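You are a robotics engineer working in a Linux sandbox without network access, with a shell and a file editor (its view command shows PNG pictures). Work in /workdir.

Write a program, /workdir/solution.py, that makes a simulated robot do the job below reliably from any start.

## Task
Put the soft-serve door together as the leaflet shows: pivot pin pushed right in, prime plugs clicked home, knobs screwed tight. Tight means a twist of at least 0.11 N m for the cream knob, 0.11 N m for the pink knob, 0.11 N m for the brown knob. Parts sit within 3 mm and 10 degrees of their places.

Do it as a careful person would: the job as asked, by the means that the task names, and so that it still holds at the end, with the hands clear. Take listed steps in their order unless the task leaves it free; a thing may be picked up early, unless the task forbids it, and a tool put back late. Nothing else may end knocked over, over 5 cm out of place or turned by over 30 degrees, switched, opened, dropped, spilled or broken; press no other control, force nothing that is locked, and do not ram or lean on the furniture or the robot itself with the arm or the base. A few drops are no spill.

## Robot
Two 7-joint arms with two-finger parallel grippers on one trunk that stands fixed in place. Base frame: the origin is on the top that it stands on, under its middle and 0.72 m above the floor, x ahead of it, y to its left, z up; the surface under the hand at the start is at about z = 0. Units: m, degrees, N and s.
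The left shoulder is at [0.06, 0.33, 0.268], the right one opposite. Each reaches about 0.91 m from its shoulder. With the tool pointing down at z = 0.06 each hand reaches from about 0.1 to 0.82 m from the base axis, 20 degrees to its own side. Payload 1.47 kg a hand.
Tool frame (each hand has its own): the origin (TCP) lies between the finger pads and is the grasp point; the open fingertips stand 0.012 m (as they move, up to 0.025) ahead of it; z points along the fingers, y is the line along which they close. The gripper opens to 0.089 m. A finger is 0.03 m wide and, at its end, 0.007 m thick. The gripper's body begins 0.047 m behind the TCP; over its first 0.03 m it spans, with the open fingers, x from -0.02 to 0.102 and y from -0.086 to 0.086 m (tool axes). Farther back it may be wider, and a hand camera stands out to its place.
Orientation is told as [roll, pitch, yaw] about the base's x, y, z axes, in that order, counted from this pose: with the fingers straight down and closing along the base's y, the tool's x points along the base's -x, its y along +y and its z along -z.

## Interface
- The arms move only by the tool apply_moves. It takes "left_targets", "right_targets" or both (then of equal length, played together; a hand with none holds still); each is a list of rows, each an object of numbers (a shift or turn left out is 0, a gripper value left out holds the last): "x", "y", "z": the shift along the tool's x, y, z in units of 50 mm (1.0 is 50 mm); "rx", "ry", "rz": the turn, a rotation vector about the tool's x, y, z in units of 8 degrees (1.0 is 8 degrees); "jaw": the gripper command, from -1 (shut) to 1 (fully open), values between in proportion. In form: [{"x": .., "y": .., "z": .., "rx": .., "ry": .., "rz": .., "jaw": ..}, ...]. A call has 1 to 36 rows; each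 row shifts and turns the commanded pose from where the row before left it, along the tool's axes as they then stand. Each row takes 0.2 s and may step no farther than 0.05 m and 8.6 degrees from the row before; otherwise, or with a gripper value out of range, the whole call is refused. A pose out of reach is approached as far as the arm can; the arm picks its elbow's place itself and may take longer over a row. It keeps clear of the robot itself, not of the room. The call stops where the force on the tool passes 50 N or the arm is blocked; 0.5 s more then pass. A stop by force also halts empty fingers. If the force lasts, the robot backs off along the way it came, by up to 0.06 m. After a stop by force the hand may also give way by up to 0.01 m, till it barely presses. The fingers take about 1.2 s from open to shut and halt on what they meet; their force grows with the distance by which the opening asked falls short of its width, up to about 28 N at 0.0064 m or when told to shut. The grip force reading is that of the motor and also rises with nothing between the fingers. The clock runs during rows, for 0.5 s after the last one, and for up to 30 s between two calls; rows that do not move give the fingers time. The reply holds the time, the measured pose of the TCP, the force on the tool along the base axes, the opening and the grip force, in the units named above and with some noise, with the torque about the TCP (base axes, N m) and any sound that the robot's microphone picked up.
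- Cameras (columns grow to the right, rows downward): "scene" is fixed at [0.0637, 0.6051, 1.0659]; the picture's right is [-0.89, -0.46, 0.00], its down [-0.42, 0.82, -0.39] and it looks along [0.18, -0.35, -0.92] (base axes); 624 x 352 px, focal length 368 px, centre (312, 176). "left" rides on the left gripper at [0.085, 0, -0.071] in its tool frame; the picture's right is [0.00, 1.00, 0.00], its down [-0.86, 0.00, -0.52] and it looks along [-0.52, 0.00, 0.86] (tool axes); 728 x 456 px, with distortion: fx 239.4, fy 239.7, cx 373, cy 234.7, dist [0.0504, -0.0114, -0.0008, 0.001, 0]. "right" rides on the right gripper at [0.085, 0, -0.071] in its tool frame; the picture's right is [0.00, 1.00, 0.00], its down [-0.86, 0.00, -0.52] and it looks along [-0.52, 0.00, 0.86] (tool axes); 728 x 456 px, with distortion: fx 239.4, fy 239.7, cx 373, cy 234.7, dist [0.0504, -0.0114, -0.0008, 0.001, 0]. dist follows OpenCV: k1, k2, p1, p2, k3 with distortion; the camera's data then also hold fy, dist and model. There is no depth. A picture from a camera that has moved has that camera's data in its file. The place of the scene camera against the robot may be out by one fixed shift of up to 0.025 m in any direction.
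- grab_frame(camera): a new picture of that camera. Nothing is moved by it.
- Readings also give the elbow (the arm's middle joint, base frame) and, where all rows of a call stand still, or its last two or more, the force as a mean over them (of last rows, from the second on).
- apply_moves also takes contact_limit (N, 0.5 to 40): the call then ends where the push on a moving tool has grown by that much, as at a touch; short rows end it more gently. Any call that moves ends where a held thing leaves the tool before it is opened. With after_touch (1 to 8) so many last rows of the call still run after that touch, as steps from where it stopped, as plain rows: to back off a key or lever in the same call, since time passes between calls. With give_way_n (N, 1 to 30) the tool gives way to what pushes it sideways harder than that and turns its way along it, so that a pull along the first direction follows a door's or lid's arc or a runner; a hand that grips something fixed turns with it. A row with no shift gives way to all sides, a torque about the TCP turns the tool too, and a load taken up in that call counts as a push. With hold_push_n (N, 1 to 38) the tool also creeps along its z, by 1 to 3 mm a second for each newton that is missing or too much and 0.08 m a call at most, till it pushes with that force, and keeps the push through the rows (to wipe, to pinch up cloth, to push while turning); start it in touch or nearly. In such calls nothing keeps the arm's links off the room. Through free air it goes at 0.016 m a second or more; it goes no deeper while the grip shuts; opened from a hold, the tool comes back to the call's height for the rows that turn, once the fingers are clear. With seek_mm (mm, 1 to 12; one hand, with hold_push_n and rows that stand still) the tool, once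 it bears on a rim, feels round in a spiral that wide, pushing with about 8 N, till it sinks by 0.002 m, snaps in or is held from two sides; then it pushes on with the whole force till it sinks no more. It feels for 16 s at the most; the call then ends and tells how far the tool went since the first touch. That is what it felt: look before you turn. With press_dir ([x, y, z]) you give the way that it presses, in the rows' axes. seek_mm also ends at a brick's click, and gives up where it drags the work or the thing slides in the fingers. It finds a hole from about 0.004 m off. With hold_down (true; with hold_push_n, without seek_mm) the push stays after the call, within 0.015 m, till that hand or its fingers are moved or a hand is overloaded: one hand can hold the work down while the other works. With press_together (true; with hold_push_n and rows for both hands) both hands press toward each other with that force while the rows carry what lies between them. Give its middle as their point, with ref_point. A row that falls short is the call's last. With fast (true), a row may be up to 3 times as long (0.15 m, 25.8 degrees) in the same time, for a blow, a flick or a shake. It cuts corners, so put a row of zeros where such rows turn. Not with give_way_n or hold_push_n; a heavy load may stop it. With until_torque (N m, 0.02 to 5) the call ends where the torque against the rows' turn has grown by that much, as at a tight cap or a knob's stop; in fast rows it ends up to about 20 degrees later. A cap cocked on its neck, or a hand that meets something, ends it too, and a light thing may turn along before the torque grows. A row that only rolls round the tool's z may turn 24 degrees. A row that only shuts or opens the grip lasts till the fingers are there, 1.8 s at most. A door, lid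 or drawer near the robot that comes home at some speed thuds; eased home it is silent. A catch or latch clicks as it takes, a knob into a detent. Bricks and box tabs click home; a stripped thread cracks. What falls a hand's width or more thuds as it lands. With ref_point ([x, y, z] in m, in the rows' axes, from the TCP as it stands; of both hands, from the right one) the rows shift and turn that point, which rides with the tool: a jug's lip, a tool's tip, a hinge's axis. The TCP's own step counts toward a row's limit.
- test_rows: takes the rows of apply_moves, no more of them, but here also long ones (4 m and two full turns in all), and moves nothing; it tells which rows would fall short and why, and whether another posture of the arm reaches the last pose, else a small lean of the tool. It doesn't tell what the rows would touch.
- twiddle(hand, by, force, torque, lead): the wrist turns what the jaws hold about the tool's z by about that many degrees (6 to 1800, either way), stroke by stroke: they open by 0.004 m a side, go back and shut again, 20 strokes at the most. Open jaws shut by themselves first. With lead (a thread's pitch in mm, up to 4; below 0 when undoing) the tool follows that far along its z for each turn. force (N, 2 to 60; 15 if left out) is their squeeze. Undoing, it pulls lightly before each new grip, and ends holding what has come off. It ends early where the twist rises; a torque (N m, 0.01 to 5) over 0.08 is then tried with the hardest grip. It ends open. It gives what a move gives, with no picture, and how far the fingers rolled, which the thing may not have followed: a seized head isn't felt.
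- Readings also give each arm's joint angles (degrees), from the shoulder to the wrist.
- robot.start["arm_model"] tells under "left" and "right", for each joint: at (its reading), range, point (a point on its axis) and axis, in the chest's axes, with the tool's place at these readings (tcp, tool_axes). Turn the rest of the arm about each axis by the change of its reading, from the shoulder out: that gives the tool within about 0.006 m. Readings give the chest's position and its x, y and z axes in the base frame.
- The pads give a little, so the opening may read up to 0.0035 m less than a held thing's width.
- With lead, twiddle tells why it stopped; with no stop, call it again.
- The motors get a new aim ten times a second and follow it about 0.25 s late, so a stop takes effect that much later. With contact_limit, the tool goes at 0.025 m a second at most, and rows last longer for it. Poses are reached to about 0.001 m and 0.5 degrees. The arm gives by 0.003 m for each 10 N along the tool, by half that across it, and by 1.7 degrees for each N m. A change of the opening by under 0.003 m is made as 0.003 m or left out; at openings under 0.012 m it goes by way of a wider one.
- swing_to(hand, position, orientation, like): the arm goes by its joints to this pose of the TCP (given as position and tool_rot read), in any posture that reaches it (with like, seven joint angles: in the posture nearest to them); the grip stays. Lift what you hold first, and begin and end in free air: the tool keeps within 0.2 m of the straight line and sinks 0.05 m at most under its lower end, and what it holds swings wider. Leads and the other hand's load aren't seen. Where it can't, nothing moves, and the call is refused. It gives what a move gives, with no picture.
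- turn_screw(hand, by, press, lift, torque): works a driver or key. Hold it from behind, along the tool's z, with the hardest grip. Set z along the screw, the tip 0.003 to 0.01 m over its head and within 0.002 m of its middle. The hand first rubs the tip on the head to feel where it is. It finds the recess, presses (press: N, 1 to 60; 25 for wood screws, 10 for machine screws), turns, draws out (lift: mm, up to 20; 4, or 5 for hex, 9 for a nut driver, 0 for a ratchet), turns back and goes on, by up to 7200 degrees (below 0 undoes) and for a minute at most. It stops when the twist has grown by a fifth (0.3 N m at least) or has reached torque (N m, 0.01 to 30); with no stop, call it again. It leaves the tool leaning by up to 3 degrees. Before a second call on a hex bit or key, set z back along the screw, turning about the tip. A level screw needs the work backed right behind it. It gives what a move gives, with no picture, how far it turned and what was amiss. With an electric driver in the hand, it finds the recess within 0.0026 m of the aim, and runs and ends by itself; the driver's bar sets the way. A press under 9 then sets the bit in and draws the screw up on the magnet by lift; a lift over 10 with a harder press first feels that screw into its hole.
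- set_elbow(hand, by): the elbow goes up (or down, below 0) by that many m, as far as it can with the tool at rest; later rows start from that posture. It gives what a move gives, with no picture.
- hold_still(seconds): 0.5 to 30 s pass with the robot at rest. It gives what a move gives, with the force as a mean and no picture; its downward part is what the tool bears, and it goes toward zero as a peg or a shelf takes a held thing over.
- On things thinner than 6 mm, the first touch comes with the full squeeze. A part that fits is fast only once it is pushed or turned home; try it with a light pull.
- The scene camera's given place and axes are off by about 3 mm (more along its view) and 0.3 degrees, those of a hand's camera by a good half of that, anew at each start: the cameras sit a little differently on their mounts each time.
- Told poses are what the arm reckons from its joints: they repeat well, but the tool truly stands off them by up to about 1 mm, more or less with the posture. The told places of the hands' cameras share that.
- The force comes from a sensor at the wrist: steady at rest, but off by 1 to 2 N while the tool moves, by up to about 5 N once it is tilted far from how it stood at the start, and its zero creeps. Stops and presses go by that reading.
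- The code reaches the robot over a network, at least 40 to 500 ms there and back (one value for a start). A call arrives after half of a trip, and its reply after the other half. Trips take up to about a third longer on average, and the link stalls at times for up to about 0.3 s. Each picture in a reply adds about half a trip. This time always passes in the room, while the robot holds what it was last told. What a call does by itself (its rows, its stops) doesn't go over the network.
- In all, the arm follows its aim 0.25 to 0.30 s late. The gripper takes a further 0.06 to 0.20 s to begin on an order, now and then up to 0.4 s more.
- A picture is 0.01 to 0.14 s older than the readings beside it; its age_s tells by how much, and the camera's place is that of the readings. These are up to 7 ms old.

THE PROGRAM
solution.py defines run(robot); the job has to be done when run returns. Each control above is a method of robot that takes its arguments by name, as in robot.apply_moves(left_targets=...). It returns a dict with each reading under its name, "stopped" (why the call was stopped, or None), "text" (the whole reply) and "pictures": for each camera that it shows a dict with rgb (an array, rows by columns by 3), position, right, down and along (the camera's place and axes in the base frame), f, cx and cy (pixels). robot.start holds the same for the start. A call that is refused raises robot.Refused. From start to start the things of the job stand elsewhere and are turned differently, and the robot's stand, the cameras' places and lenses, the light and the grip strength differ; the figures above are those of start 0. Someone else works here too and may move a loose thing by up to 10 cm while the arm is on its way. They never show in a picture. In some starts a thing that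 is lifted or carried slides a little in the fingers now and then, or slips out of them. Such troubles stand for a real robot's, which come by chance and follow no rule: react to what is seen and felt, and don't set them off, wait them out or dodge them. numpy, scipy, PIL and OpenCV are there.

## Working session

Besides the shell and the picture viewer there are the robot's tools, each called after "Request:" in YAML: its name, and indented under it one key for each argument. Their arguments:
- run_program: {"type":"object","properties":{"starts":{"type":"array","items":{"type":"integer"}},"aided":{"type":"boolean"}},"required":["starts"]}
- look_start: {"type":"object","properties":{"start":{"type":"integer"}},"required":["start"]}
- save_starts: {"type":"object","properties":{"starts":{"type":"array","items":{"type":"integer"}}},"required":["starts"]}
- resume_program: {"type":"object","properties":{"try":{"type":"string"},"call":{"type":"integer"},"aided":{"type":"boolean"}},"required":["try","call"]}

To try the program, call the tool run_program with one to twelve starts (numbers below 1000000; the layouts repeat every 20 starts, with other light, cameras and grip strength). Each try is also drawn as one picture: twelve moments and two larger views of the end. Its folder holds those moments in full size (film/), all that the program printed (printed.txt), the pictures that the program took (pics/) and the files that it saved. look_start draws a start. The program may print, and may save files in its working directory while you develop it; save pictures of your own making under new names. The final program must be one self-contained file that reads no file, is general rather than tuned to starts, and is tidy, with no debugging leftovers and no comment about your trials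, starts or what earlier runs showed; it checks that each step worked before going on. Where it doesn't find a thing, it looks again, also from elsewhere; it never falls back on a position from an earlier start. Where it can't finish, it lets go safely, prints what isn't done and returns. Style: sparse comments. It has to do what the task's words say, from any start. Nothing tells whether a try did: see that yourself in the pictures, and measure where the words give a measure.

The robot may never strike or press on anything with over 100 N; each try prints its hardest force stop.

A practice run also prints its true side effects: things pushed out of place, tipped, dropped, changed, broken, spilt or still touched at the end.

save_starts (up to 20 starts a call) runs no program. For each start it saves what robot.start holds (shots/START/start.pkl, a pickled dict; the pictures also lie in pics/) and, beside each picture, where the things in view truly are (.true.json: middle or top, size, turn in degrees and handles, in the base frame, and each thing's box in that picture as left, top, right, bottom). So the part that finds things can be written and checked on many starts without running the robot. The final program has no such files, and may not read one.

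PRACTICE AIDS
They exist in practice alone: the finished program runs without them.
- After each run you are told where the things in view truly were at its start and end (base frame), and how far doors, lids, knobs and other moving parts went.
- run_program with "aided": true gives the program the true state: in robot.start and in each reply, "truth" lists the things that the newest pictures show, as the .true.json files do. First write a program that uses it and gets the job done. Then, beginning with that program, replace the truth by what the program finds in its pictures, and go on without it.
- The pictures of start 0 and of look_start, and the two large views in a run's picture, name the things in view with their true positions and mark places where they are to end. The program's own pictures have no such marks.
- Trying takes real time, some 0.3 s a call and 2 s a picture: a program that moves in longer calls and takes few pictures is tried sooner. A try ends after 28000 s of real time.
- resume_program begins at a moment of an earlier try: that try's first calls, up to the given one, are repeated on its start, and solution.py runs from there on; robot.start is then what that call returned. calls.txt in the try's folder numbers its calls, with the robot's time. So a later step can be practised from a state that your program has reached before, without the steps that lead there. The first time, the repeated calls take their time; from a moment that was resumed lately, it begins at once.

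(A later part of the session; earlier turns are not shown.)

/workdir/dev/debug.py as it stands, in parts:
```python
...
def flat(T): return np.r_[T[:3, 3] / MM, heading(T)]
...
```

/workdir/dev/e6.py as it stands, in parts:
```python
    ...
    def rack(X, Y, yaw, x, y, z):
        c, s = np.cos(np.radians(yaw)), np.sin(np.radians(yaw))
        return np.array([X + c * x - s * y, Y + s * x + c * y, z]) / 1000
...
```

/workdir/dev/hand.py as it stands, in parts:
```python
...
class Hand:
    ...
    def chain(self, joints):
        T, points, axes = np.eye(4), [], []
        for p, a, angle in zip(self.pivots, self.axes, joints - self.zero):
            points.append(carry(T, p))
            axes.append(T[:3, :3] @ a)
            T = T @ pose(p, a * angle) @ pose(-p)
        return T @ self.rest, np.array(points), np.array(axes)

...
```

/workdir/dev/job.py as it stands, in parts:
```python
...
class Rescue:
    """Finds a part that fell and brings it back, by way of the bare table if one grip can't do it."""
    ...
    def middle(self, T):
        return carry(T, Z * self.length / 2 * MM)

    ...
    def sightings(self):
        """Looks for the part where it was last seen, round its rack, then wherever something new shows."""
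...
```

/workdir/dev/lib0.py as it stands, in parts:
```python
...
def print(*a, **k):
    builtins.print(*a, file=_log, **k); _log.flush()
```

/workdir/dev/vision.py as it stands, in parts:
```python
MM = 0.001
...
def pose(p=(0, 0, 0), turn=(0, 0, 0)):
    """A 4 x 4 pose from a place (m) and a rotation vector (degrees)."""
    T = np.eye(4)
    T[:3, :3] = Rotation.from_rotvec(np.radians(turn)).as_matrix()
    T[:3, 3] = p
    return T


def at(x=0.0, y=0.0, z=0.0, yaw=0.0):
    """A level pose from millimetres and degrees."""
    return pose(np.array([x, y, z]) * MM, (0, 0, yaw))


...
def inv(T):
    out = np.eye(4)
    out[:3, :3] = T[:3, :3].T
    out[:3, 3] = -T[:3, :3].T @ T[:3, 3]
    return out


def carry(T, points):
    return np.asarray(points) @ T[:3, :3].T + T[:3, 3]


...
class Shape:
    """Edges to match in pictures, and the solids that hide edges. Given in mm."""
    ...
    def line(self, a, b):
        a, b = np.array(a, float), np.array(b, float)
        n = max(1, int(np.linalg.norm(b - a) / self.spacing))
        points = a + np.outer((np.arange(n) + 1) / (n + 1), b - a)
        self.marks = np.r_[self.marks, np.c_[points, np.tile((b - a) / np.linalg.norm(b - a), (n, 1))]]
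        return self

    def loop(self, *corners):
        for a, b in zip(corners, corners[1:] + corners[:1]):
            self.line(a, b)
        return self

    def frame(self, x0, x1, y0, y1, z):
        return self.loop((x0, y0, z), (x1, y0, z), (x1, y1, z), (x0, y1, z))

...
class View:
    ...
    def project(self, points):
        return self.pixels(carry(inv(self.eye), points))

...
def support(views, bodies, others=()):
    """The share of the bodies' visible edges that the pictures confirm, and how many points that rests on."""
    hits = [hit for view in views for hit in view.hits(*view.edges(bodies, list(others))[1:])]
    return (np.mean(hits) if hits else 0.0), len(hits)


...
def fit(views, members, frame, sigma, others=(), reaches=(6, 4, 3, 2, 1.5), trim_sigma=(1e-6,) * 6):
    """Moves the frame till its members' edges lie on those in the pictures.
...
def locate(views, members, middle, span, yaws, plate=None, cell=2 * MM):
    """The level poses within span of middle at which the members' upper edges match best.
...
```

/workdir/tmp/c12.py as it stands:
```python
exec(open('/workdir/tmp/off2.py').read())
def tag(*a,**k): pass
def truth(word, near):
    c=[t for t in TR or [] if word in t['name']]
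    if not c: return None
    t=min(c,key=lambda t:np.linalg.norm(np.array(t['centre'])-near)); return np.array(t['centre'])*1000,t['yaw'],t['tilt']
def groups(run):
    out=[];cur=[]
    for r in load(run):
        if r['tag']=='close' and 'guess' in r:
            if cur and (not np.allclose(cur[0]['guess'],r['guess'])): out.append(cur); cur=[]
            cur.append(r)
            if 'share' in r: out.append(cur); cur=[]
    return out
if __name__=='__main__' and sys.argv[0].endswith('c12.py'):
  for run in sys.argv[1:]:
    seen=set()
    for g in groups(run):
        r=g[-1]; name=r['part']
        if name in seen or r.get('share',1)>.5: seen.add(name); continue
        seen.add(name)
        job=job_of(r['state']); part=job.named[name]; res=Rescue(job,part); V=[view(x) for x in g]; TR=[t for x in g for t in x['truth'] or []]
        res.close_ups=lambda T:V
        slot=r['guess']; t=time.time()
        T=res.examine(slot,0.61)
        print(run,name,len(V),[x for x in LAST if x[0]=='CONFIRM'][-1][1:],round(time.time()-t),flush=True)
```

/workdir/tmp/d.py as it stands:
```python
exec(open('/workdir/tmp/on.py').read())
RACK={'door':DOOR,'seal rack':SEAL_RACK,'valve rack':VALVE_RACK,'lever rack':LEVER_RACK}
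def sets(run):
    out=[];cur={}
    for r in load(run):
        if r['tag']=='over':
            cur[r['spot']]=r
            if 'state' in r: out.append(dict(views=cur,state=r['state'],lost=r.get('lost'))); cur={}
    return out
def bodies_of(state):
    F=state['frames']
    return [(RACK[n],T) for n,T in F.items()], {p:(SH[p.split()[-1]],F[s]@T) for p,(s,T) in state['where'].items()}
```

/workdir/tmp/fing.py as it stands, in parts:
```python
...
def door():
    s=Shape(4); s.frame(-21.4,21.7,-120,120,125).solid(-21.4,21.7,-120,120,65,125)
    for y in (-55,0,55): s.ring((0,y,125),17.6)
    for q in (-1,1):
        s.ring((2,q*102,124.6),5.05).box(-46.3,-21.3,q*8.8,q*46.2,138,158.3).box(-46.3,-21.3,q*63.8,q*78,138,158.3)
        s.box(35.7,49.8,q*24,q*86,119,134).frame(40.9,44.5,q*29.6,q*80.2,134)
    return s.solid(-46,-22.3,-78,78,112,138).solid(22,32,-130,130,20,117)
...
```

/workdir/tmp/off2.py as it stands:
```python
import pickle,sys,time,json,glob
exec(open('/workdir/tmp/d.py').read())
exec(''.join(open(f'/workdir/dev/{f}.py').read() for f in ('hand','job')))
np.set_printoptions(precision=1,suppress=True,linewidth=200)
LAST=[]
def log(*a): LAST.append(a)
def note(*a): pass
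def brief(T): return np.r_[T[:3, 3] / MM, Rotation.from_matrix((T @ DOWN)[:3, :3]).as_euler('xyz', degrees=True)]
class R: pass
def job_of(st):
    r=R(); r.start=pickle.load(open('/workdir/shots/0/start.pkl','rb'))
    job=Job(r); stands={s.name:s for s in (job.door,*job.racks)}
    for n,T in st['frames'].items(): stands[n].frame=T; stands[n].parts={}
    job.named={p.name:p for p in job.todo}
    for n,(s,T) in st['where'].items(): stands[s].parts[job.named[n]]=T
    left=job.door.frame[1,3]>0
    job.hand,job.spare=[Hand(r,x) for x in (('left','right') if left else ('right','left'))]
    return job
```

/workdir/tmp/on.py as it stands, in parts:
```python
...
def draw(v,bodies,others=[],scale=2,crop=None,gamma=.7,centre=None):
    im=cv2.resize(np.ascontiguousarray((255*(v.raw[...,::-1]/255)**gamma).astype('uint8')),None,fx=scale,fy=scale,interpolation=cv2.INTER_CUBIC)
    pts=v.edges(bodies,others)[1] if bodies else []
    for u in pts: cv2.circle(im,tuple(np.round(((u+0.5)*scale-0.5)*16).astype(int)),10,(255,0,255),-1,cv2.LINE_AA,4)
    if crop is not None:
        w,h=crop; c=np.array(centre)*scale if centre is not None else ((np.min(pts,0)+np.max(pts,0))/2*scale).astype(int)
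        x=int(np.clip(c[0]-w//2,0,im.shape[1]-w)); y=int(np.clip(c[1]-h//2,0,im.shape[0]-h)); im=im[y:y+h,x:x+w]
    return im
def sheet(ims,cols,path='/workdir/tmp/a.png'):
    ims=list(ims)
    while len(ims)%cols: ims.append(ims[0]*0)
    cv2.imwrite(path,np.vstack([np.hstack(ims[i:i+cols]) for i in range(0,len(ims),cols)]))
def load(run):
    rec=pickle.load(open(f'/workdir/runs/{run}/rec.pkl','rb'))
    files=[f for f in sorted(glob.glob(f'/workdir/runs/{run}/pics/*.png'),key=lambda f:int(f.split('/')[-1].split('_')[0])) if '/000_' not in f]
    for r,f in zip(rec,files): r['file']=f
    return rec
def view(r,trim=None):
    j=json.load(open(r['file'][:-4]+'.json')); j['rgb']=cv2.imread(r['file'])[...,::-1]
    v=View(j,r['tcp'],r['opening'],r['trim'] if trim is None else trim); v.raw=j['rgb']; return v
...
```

```bash
cd /workdir; cat > tmp/v1.py <<'E'
exec(open('/workdir/tmp/off2.py').read())
ims=[]
def show(run,p,tag='over',k=0,scale=2):
    R_=[r for r in load(run) if r['tag']==tag][8*(tag=='over'):]
    R_=R_[k:k+8] if tag=='over' else R_[k:k+3]
    p=np.array(p)*MM
    r=min(R_,key=lambda r:np.linalg.norm(view(r).project(p[None])[0]-(364,228))); v=view(r)
    ims.append(draw(v,[],scale=scale,crop=(420,340),centre=v.project(p[None])[0].astype(int)))
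show('051_start14',(448,-398,6)); show('051_start45',(520,-540,10),k=8); show('051_start45',(574,-517,10),'close',-3)
show('051_start51',(224,-556,22),'close',-3,3); show('051_start43',(495,649,23),'close',-3,1); show('051_start48',(20,573,50),k=16)
sheet(ims,3)
E
python3 tmp/v1.py 2>&1 | tail -3 || true; sed -i 's/R_\[k:k+3\]/R_[k:]/' tmp/v1.py; python3 tmp/v1.py
```

```text
  File "/workdir/tmp/v1.py", line 7, in show
    r=min(R_,key=lambda r:np.linalg.norm(view(r).project(p[None])[0]-(364,228))); v=view(r)
ValueError: min() iterable argument is empty
```

View /workdir/tmp/a.png

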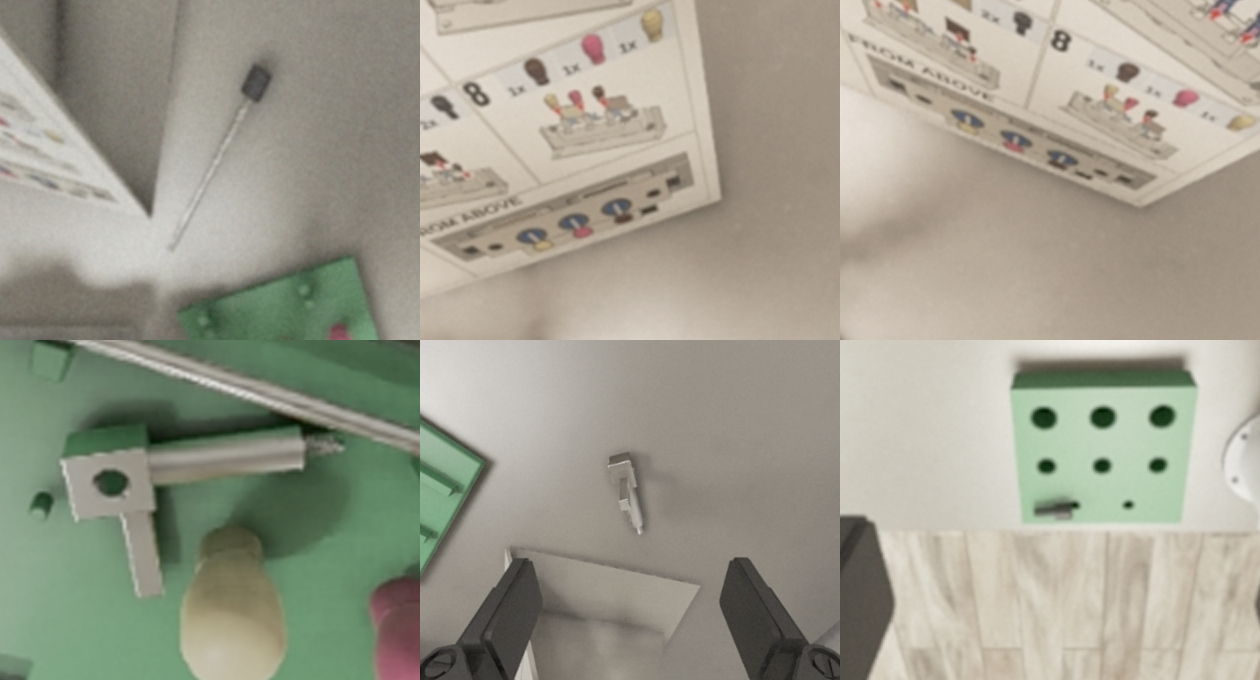

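```bash
cd /workdir; grep -l 'hardest press' runs/0{4,5}*/log.txt; for f in $(grep -l 'hardest press' runs/0{4,5}*/log.txt); do echo $f; grep -m1 -B3 'hardest press' $f | cut -c1-250; grep -o 'so far: [0-9]* N' $f | tail -1; done
```

```text
runs/044_start122/log.txt
runs/051_start21/log.txt
runs/044_start122/log.txt
1128     swing<travel<retrieve [367.  -30.6 329.7  -0.1  45.2 131.3] w 88.8 0.0 F [-0.4, -0.1, 0.4] q [ 50 -28   0 148  -3  15   4] 
1130     move<travel [366.8 -30.3 105.6   0.1  45.2 131.4] w 88.8 0.1 F [0.0, -0.4, -0.5] q [ 36  11  16 159   8 -34  -6] 
1132     jaws<retrieve [366.6 -30.  105.2   0.   45.2 131.4] w 19.6 0.2 F [-0.5, -0.2, 0.3] q [ 36  11  16 159   8 -34  -6] 
1134     move<retrieve [371.9 -37.7  98.6  -0.3  46.5 131.1] w 19.6 0.2 F [-0.5, -0.1, 0.2] q [ 37  14  16 157   9 -38  -7] the left forearm leant on something, up to 53 N | hardest press of base, trunk or arm so far: 51 N | stopped in row 2 (left ha
so far: 54 N
runs/051_start21/log.txt
1081     jaws<retrieve [435.5 649.2 107.7   0.   -0.  -69.6] w 20.1 0.1 F [-0.1, -0.5, 0.6] q [-39  13  -2 121   1  45  70] 
1083     move<rise [435.1 649.5 329.7   0.1   0.1 -69.6] w 20.1 0.1 F [-0.3, -0.5, 0.7] q [-37   2  -3  97   0  80  70] 
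1085     swing<travel<retrieve [444.6 632.9 328.9  -0.4  46.8 -60.9] w 20.1 0.0 F [0.3, -0.3, 0.3] q [-23   4   5 105 -46  86 112] 
1097     move<retrieve [444.2 632.8  48.8  -0.1  47.  -60.8] w 20.1 0.1 F [0.1, -0.6, 0.5] q [-18  28  -4 118 -56  58 140] the left wrist leant on something, up to 42 N | hardest press of base, trunk or arm so far: 41 N
so far: 41 N
```

```bash
cd /workdir; cat > tmp/c16.py <<'E'
exec(open('/workdir/tmp/c12.py').read().split("if __name__")[0])
def overs(run):
    R_=load(run); S=[];cur={}
    for r in R_:
        if r['tag']=='over':
            if r['spot'] in cur: S.append(cur); cur={}
            cur[r['spot']]=r
    S.append(cur); return R_,S
def setup(run,name,k=0):
    R_,S=overs(run); s=[s for s in S if any(r.get('lost')==name for r in s.values())][k]
    st=next(r['state'] for r in s.values() if 'state' in r); job=job_of(st)
    j0=job_of(dict(frames=st['frames'],where={})); old={}
    for t in (job.door,*job.racks): old[t]=(t.shape,t.frame)
    for p in job.todo: old[p]=(p.kind.shape,p.rack.frame@p.slot)
    job.before={k:view(r) for k,r in S[0].items()},old
    now={k:view(r) for k,r in s.items()}; job.overview=lambda:now; job.refind=lambda r:None
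    return job,job.named[name],[t for r in s.values() for t in r['truth'] or []]
def state(j): pass
if __name__=='__main__' and sys.argv[0].endswith('c16.py'):
  for run,name in (('051_start14','pivot pin'),('051_start45','right plug'),('051_start48','right plug'),('051_start43','left lever'),('051_start51','right lever')):
    job,part,TR=setup(run,name); res=Rescue(job,part)
    print(run,name,sorted({tuple((np.array(t['centre'])*1000).round().astype(int).tolist()) for t in TR if part.sort in t['name']}))
    nc=newcomers
    def newcomers(*a):
        c=nc(*a); print('  clouds',[(len(x),*(x.mean(0)*1000).round().astype(int).tolist()) for x in c]); return c
    res.examine=lambda g,*a: print('   guess',(res.middle(g)*1000).round()) if len(a)>1 else None
    list(res.sightings()); print('  ',LAST[-1]); newcomers=nc
E
python3 tmp/c16.py
```

```text
051_start14 pivot pin [(297, -511, 39), (448, -398, 6)]
  clouds [(678, 246, -132, 149), (300, 246, -197, 148), (195, 161, 221, 57), (84, 112, 213, 46), (52, 289, 92, 9), (52, 396, -362, 10)]
   guess [ 196. -146.  109.]
   guess [ 213. -138.  132.]
   guess [119. 246.  35.]
   ('GUESSES', [0.3, 0.2, 0.0])
051_start45 right plug []
  clouds [(2937, 570, -490, 42), (2269, 427, -313, 33), (2207, 504, -558, 35), (2771, 484, -460, 59), (1742, 570, -563, 86), (1830, 562, -439, 110)]
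   guess [ 582. -566.  124.]
   guess [ 588. -521.   22.]
   guess [ 478. -493.   13.]
   ('GUESSES', [0.6, 0.5, 0.4])
051_start48 right plug []
  clouds [(1080, 252, 245, 149), (319, 247, 322, 148), (252, 241, 169, 144), (135, 147, -144, 35), (128, 147, -57, 41), (125, 31, 580, 55)]
   guess [221. 171. 128.]
   guess [225. 211. 140.]
   guess [225. 280. 143.]
   ('GUESSES', [0.2, 0.2, 0.1])
051_start43 left lever [(181, -68, 42), (196, -121, 42), (197, 82, 23)]
  clouds [(886, 247, 257, 149), (443, 197, 75, 20), (233, 246, 195, 144), (128, 224, 472, 14), (21, 222, 325, 143), (18, 238, 530, 7)]
   guess [226. 255. 158.]
   guess [208. 218. 124.]
   guess [221. 288. 153.]
   ('GUESSES', [0.6, 0.5, 0.4])
051_start51 right lever [(218, -250, 173), (219, -195, 173), (224, -556, 22)]
  clouds [(604, 183, -393, 25), (749, 250, -279, 149), (389, 241, -208, 149), (286, 232, -541, 29), (101, 294, 32, 13), (16, 160, 176, 44)]
   guess [ 237. -550.   19.]
   guess [ 225. -258.  158.]
   guess [ 221. -260.  155.]
   ('GUESSES', [0.7, 0.4, 0.4])
```

```bash
cd /workdir; python3 - <<'E'
import json,glob,numpy as np
for s in range(20):
    T={}
    for f in glob.glob(f'shots/{s}/**/*.true.json',recursive=True):
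        j=json.load(open(f)); j=j if isinstance(j,list) else next(v for v in j.values() if isinstance(v,list))
        for t in j: T[t['name']]=t
    l=T.get('door leaflet'); d=[t for n,t in T.items() if 'door' in n and 'leaflet' not in n]
    if s==0: print(l,d, list(T))
    if l: print(s,(np.array(l['centre'])*1000).round(),l['yaw'],l.get('size'),[round(x['centre'][1]*1000) for x in d][:1])
E
grep -n 'swing<travel<retrieve\|PLAN' runs/044_start122/log.txt | cut -c1-150| head; python3 - <<'E'
exec(open('/workdir/tmp/off2.py').read())
st=next(r['state'] for r in load('044_start122') if 'state' in r); job=job_of(st); h=job.hand
print(h.chain(np.array([37,14,16,157,9,-38,-7.]))[1]*1000, flat(job.door.frame),[flat(r.frame) for r in job.racks])
E
```

```text
None [] ['spout seal', 'spout liner', 'draw valve', 'draw lever', 'pivot pin', 'cream knob', 'pink knob', 'brown knob', 'prime plug']
487:604 PLAN 330 rack [342. -49.  45.  15. -12.  36.] [ 0. -9.]
489:618     swing<travel<retrieve [342.2 -49.1 330.2  14.8 -12.4  35.7] w 88.3 0.1 F [0.1, -0.4, 1.5] q [ 54  13   7  83 -12 100 -83] 
498:634 PLAN rack [ 277. -143.   45.   -0.  -30.   64.]
668:906 PLAN rack [109. -78.  81.   0.  -0.  64.]
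797:1116 PLAN 558 rack [366. -31.  36.  -0.  45. 131.] [ 0. -9.]
799:1128     swing<travel<retrieve [367.  -30.6 329.7  -0.1  45.2 131.3] w 88.8 0.0 F [-0.4, -0.1, 0.4] q [ 50 -28   0 148  -3  15   4] 
804:1134 PLAN 558 rack [370. -35.  42.  -0.  45. 131.] [-8. -9.]
806:1137     swing<travel<retrieve [371.3 -34.5 330.1   0.1  45.4 131.4] w 19.6 0.1 F [-0.5, -0.1, 0.1] q [ 49 -27   0 147  -2  15   2] hardest press 
811:1142 PLAN 558 rack [364. -32.  36. -21.  43. 117.] [ 0. -9.]
813:1146     swing<travel<retrieve [365.1 -33.  329.9 -20.7  43.5 117. ] w 19.6 0.0 F [-0.2, 0.1, 0.9] q [ 49 -27   1 146 -37  20  26] hardest press o
[[ 60.  330.  268. ]
 [ 60.  330.  268. ]
 [116.6 287.4 552.3]
 [147.  246.3 540.1]
 [210.7 127.4 215.9]
 [210.7 127.4 215.9]
 [298.9  42.  204.9]] [235.7 250.1   0.1  -0.5] [array([233.4, 554.6,  -0.3,   0.1]), array([ 71.8, 529.5,  -0.4,   6.7]), array([176.9, -64.2,  -1.3, -25.9])]
```

```bash
cd /workdir; python3 - <<'E'
import pickle,glob,numpy as np,collections
seen={}
for f in sorted(glob.glob('runs/*/rec.pkl')):
    s=int(f.split('start')[1].split('/')[0])%20
    if s in seen: continue
    try: R=pickle.load(open(f,'rb'))
    except Exception: continue
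    fr=next((r['frame'] for r in R if r.get('tag')=='cal'),None)
    l=next((t for r in R for t in (r.get('truth') or []) if 'leaflet' in t['name']),None)
    if l and fr is not None: seen[s]=1; print(s,((np.array(l['centre'])-fr[:3,3])*1000).round(),l['yaw'],l['size'],l['tilt'], f)
E
cat > tmp/v2.py <<'E'
exec(open('/workdir/tmp/off2.py').read())
R_=[r for r in load('051_start43') if r['tag']=='over']
sheet([draw(view(R_[i]),[],scale=1)[:,50:680] for i in (1,2,5,6)],2)
E
python3 tmp/v2.py
```

```text
Traceback (most recent call last):
  File "<stdin>", line 8, in <module>
  File "<stdin>", line 8, in <genexpr>
AttributeError: 'str' object has no attribute 'get'
```

View /workdir/tmp/a.png

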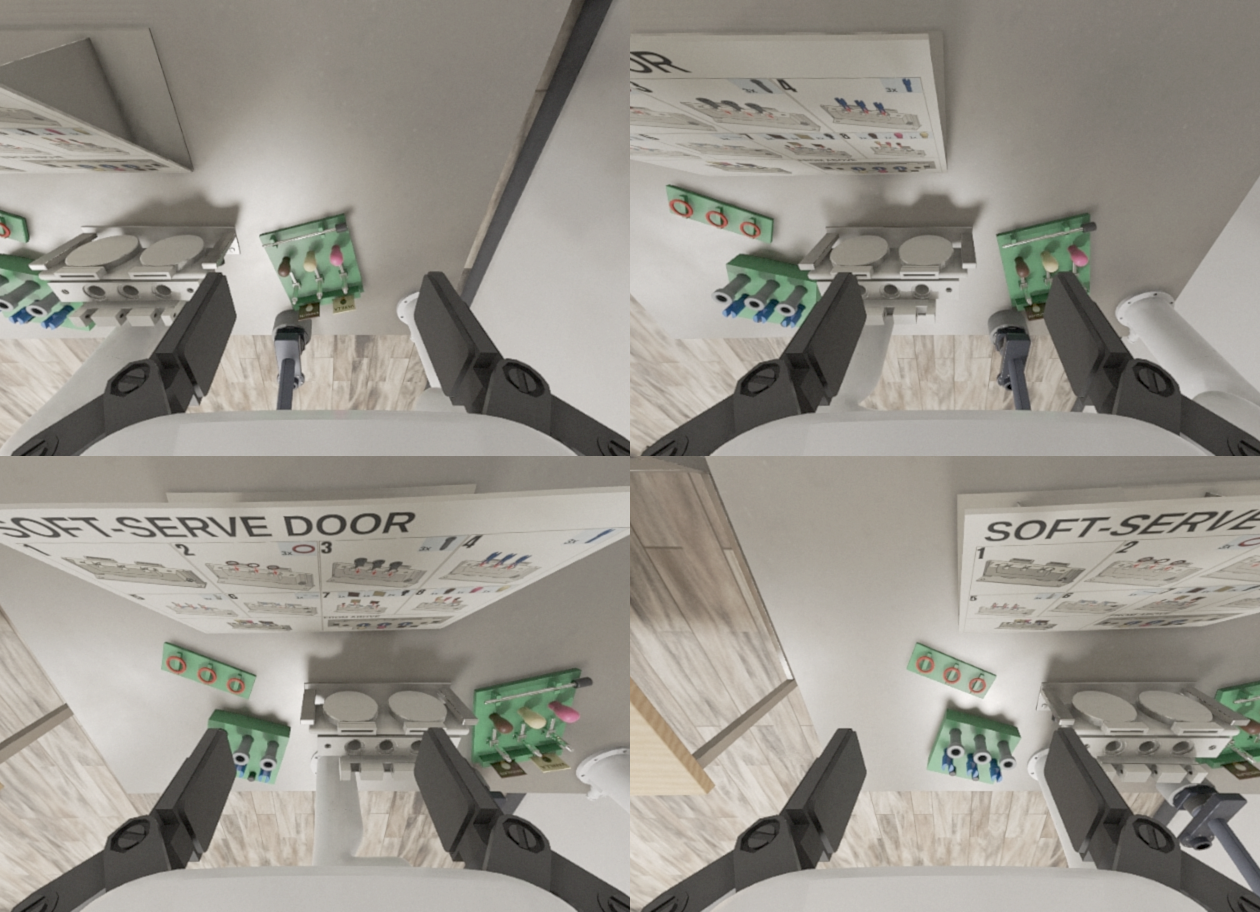

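```bash
cd /workdir; cat > tmp/lf.py <<'E'
exec(open('/workdir/tmp/off2.py').read())
import os
seen={}
for f in sorted(glob.glob('/workdir/runs/0[3-5]*/rec.pkl'),reverse=True):
    s=int(f.split('start')[1].split('/')[0])%20
    if s in seen: continue
    R_=pickle.load(open(f,'rb'))
    fr=next((r['frame'] for r in R_ if r.get('tag')=='cal'),None)
    l=next((t for r in R_ for t in (r.get('truth') or []) if 'leaflet' in t['name']),None)
    if l and fr is not None and any(r['tag']=='over' for r in R_): seen[s]=f.split('/')[-2],l; print(s,((np.array(l['centre'])-fr[:3,3])*1000).round(),l['yaw'],l['size'],l['tilt'],seen[s][0],sum(r['tag']=='over' for r in R_))
pickle.dump(seen,open('/workdir/tmp/lf.pkl','wb'))
E
python3 tmp/lf.py
```

```text
3 [262. 112. 133.] -89.0 [0.42, 0.193, 0.265] 0 051_start43 32
14 [321. -15. 133.] -107.0 [0.42, 0.193, 0.265] 0 051_start14 49
2 [319. 107. 132.] -105.0 [0.42, 0.193, 0.265] 0 050_start102 8
11 [257. -98. 133.] -77.0 [0.42, 0.193, 0.265] 0 033_start31 5
10 [286.  26. 134.] -86.0 [0.42, 0.193, 0.265] 0 033_start30 5
```

```bash
cd /workdir; cat > tmp/lf2.py <<'E'
exec(open('/workdir/tmp/off2.py').read())
seen=pickle.load(open('/workdir/tmp/lf.pkl','rb'))
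from scipy.optimize import minimize
D=[]
for s in (3,14,2):
    run,l=seen[s]; R_=[r for r in load(run) if r['tag']=='over'][:8]
    D.append(([view(r) for r in R_],pose((*l['centre'][:2],0))@at(yaw=l['yaw']+90)))
def shp(x0,z0,x1,z1,w): return Shape(6).loop((x0,-w,z0),(x0,w,z0),(x1,w,z1),(x1,-w,z1))
for name,mk,A,B in (('top',lambda a,b:Shape(6).line((a,-200,b),(a,200,b)),np.arange(20,110,1.5),np.arange(245,272,1.5)),('bot',lambda a,b:Shape(6).line((a,-200,b),(a,200,b)),np.arange(-106,-80,1),np.arange(0,12,1))):
    sc=[(np.mean([support(V,[(mk(a,b),F)])[0] for V,F in D[:2]]),a,b) for a in A for b in B]
    print(name,np.array(sorted(sc)[::-1][:6]).round(2).tolist())
V,F=D[0]; S=shp(-96,2,90,265,210)
sheet([draw(V[i],[(S,F)],scale=1)[:260,50:680] for i in (1,2,5,6)],2)
E
python3 tmp/lf2.py
```

```text
top [[0.43, 57.5, 257.0], [0.42, 57.5, 258.5], [0.41, 56.0, 263.0], [0.4, 59.0, 252.5], [0.34, 59.0, 260.0], [0.34, 59.0, 254.0]]
bot [[0.52, -96.0, 3.0], [0.52, -96.0, 4.0], [0.52, -96.0, 2.0], [0.51, -96.0, 1.0], [0.5, -96.0, 5.0], [0.5, -95.0, 5.0]]
```

View /workdir/tmp/a.png

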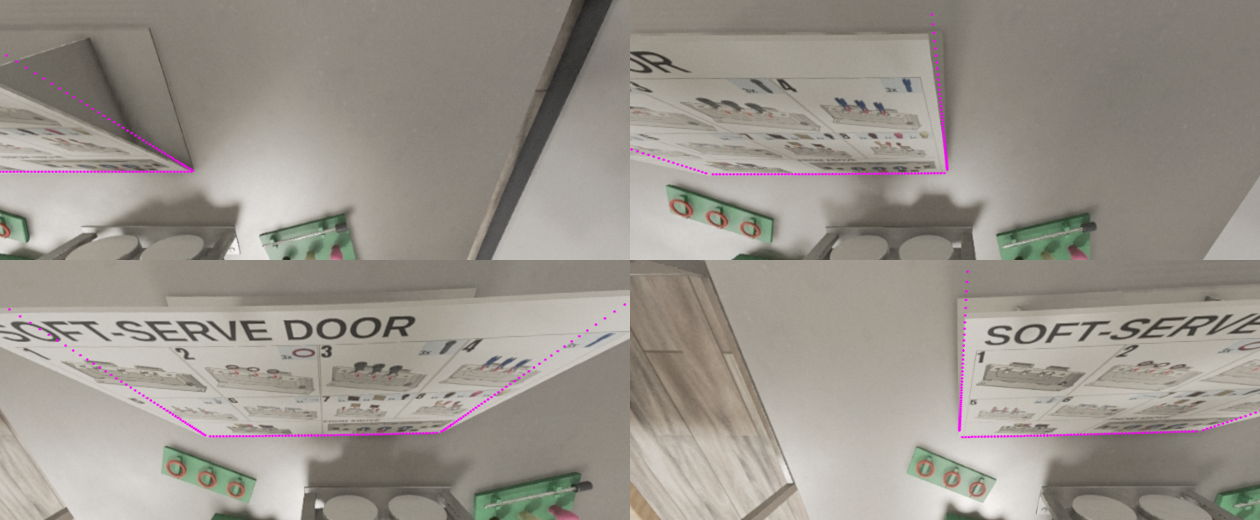

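```bash
cd /workdir; cat > tmp/lf3.py <<'E'
exec(open('/workdir/tmp/off2.py').read())
LEAFLET=Shape(6).frame(-96,96,-210,210,3).loop((-96,-210,3),(57,-210,261),(57,210,261),(-96,210,3))
ims=[]
for run in sys.argv[1:]:
    run=run.split('/')[-1]; R_=load(run); V=[view(r) for r in R_ if r['tag']=='over'][:8]; door=next(r['frame'] for r in R_ if r['tag']=='cal'); t=time.time()
    M=[(LEAFLET,np.eye(4))]
    G=locate(V,M,carry(door,(0.3,0,0))[:2],(0.12,0.2),np.arange(-30,31,2),cell=3*MM)
    F=[fit(V,M,g,(10,30,1,.05,.05,3),reaches=(12,8,5,3,2))[0] for _,g in G]
    s=[support(V,[(LEAFLET,f)])[0] for f in F]; f=F[np.argmax(s)]
    print(run[-3:],len(V),flat(inv(door)@f),np.round(s,2).tolist(),round(time.time()-t,1),flush=True)
    ims.append(cv2.resize(draw(V[-3],[(LEAFLET,f)],scale=1)[:260],None,fx=.43,fy=.43,interpolation=cv2.INTER_AREA))
sheet(ims,4,'/workdir/tmp/%s.png'%run[:3])
E
python3 tmp/lf3.py runs/040_* > tmp/o1.txt & python3 tmp/lf3.py runs/044_* > tmp/o2.txt; wait; cat tmp/o1.txt tmp/o2.txt; python3 -c "
import cv2,numpy as np; cv2.imwrite('tmp/a.png',np.vstack([cv2.imread('tmp/040.png'),cv2.imread('tmp/044.png')]))"
```

```text
100 6 [287.4  47.7   2.3 -15.5] [0.75, 0.75, 0.75] 0.7
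101 6 [286.6   5.1   0.9   8.5] [0.71, 0.71, 0.27] 0.7
102 8 [319.3 106.5   2.8 -14.6] [0.67, 0.67, 0.67] 0.7
103 6 [261.4 111.9   2.8   1.1] [0.71, 0.71, 0.52] 0.6
104 6 [268.  -45.7   2.1 -15. ] [0.72, 0.72, 0.72] 0.6
105 6 [ 272.3 -129.6   -1.1   12.3] [0.7, 0.7, 0.7] 0.6
106 8 [252.1 -23.1   1.8  -2.5] [0.62, 0.62, 0.5] 0.8
107 6 [301.2 -18.7   1.3   0.3] [0.77, 0.77, 0.77] 0.5
108 6 [332.4  51.6   2.6   7. ] [0.82, 0.82, 0.24] 0.6
109 6 [334.1 -83.5   1.5 -12.7] [0.84, 0.84, 0.84] 0.6
110 6 [285.   26.8   1.1   4.4] [0.67, 0.67, 0.67] 0.6
111 6 [256.3 -96.3   1.8  13.5] [0.75, 0.75, 0.75] 0.6
112 8 [317.8  29.8   2.3   0.2] [0.68, 0.68, 0.68] 0.7
113 8 [322.6 -49.    3.6   1.6] [0.66, 0.66, 0.66] 0.8
114 7 [321.3 -15.6   3.3 -16.7] [0.67, 0.67, 0.67] 0.7
115 8 [183.2 118.1   4.4 -14.1] [0.25, 0.25, 0.24] 0.9
116 8 [255.1  21.7   3.    2.3] [0.56, 0.56, 0.56] 0.9
117 8 [331.4 -96.2   5.8 -18. ] [0.71, 0.2, 0.21] 0.8
118 8 [323.6 -76.4   3.7 -11.7] [0.78, 0.78, 0.78] 0.8
119 8 [309.5 -40.9   3.9  -3.4] [0.62, 0.62, 0.62] 0.8
120 8 [286.4  47.5   3.2 -15.4] [0.63, 0.65, 0.63] 0.9
121 8 [285.8   4.2   0.7   8.3] [0.53, 0.52, 0.53] 0.8
122 8 [318.4 108.2   0.8 -14.8] [0.43, 0.44, 0.44] 0.8
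123 8 [262.6 111.7   1.8   0.9] [0.59, 0.59, 0.59] 0.9
```

View /workdir/tmp/a.png

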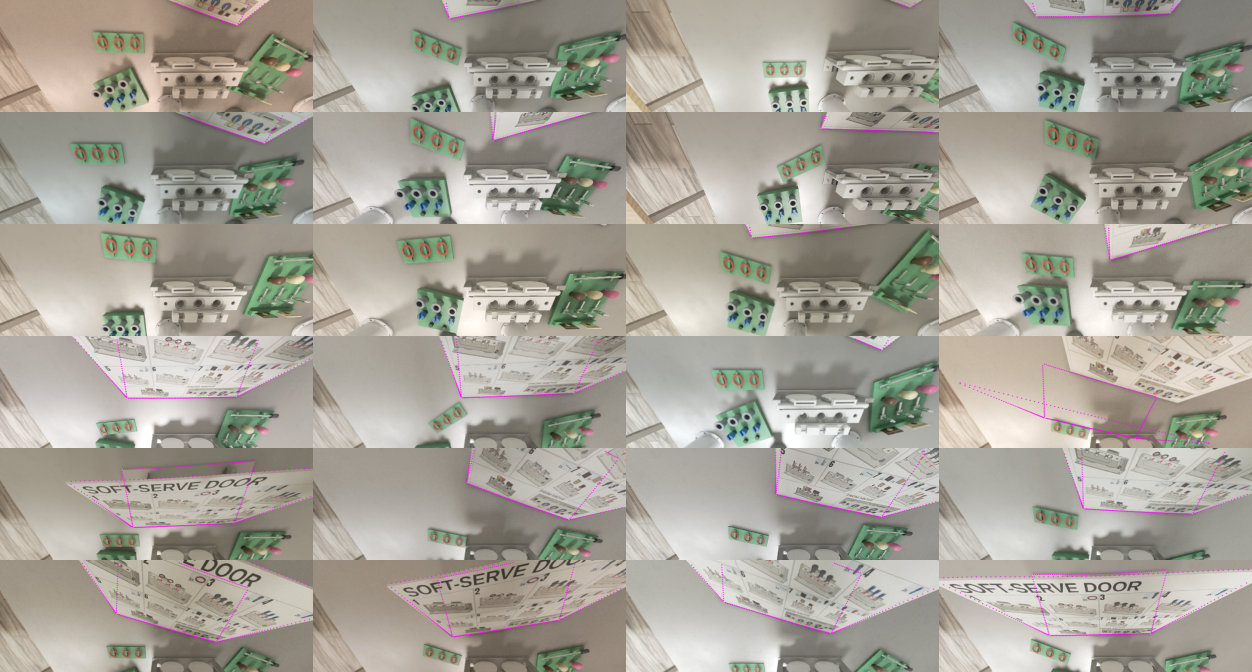

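```bash
cd /workdir; sed -i "s/G=locate(V,M,carry(door,(0.3,0,0))\[:2\],(0.12,0.2),np.arange(-30,31,2),cell=3\*MM)/G=[locate(V,M,carry(door,(0.32,0,0))[:2],(0.1,0.2),y+np.arange(-3,4,2),cell=3*MM)[0] for y in range(-24,25,8)]/; s/np.round(s,2).tolist()/np.sort(s).round(2)[-3:].tolist()/" tmp/lf3.py; python3 tmp/lf3.py runs/044_start11[5-7] runs/044_start12[12] runs/051_* runs/040_start10[156]
```

```text
115 8 [346.9 -18.3   1.9 -14.8] [0.21, 0.76, 0.76] 3.8
116 8 [255.1  21.9   3.    2.3] [0.19, 0.56, 0.56] 3.9
117 8 [331.4 -96.2   5.8 -18. ] [0.24, 0.71, 0.71] 3.8
121 8 [285.8   4.2   0.7   8.3] [0.3, 0.32, 0.52] 3.6
122 8 [318.2 108.5  -1.6 -14.5] [0.26, 0.36, 0.42] 3.6
t14 8 [320.6 -16.1   1.  -16.6] [0.32, 0.35, 0.51] 3.8
t21 8 [285.9   6.    0.4   8.3] [0.34, 0.34, 0.54] 3.6
t43 8 [262.8 112.1  -0.4   0.7] [0.27, 0.4, 0.41] 3.7
t45 8 [ 272.3 -130.1    3.8   12.4] [0.25, 0.59, 0.59] 3.7
t48 8 [331.7  49.9   2.9   7. ] [0.24, 0.58, 0.58] 3.4
t51 8 [256.6 -96.7   3.1  13.5] [0.32, 0.67, 0.67] 3.6
101 6 [286.6   5.1   1.    8.5] [0.32, 0.33, 0.71] 2.5
105 6 [ 272.3 -129.6   -1.1   12.3] [0.33, 0.7, 0.7] 2.6
106 8 [252.1 -23.1   1.8  -2.5] [0.3, 0.61, 0.62] 3.6
```

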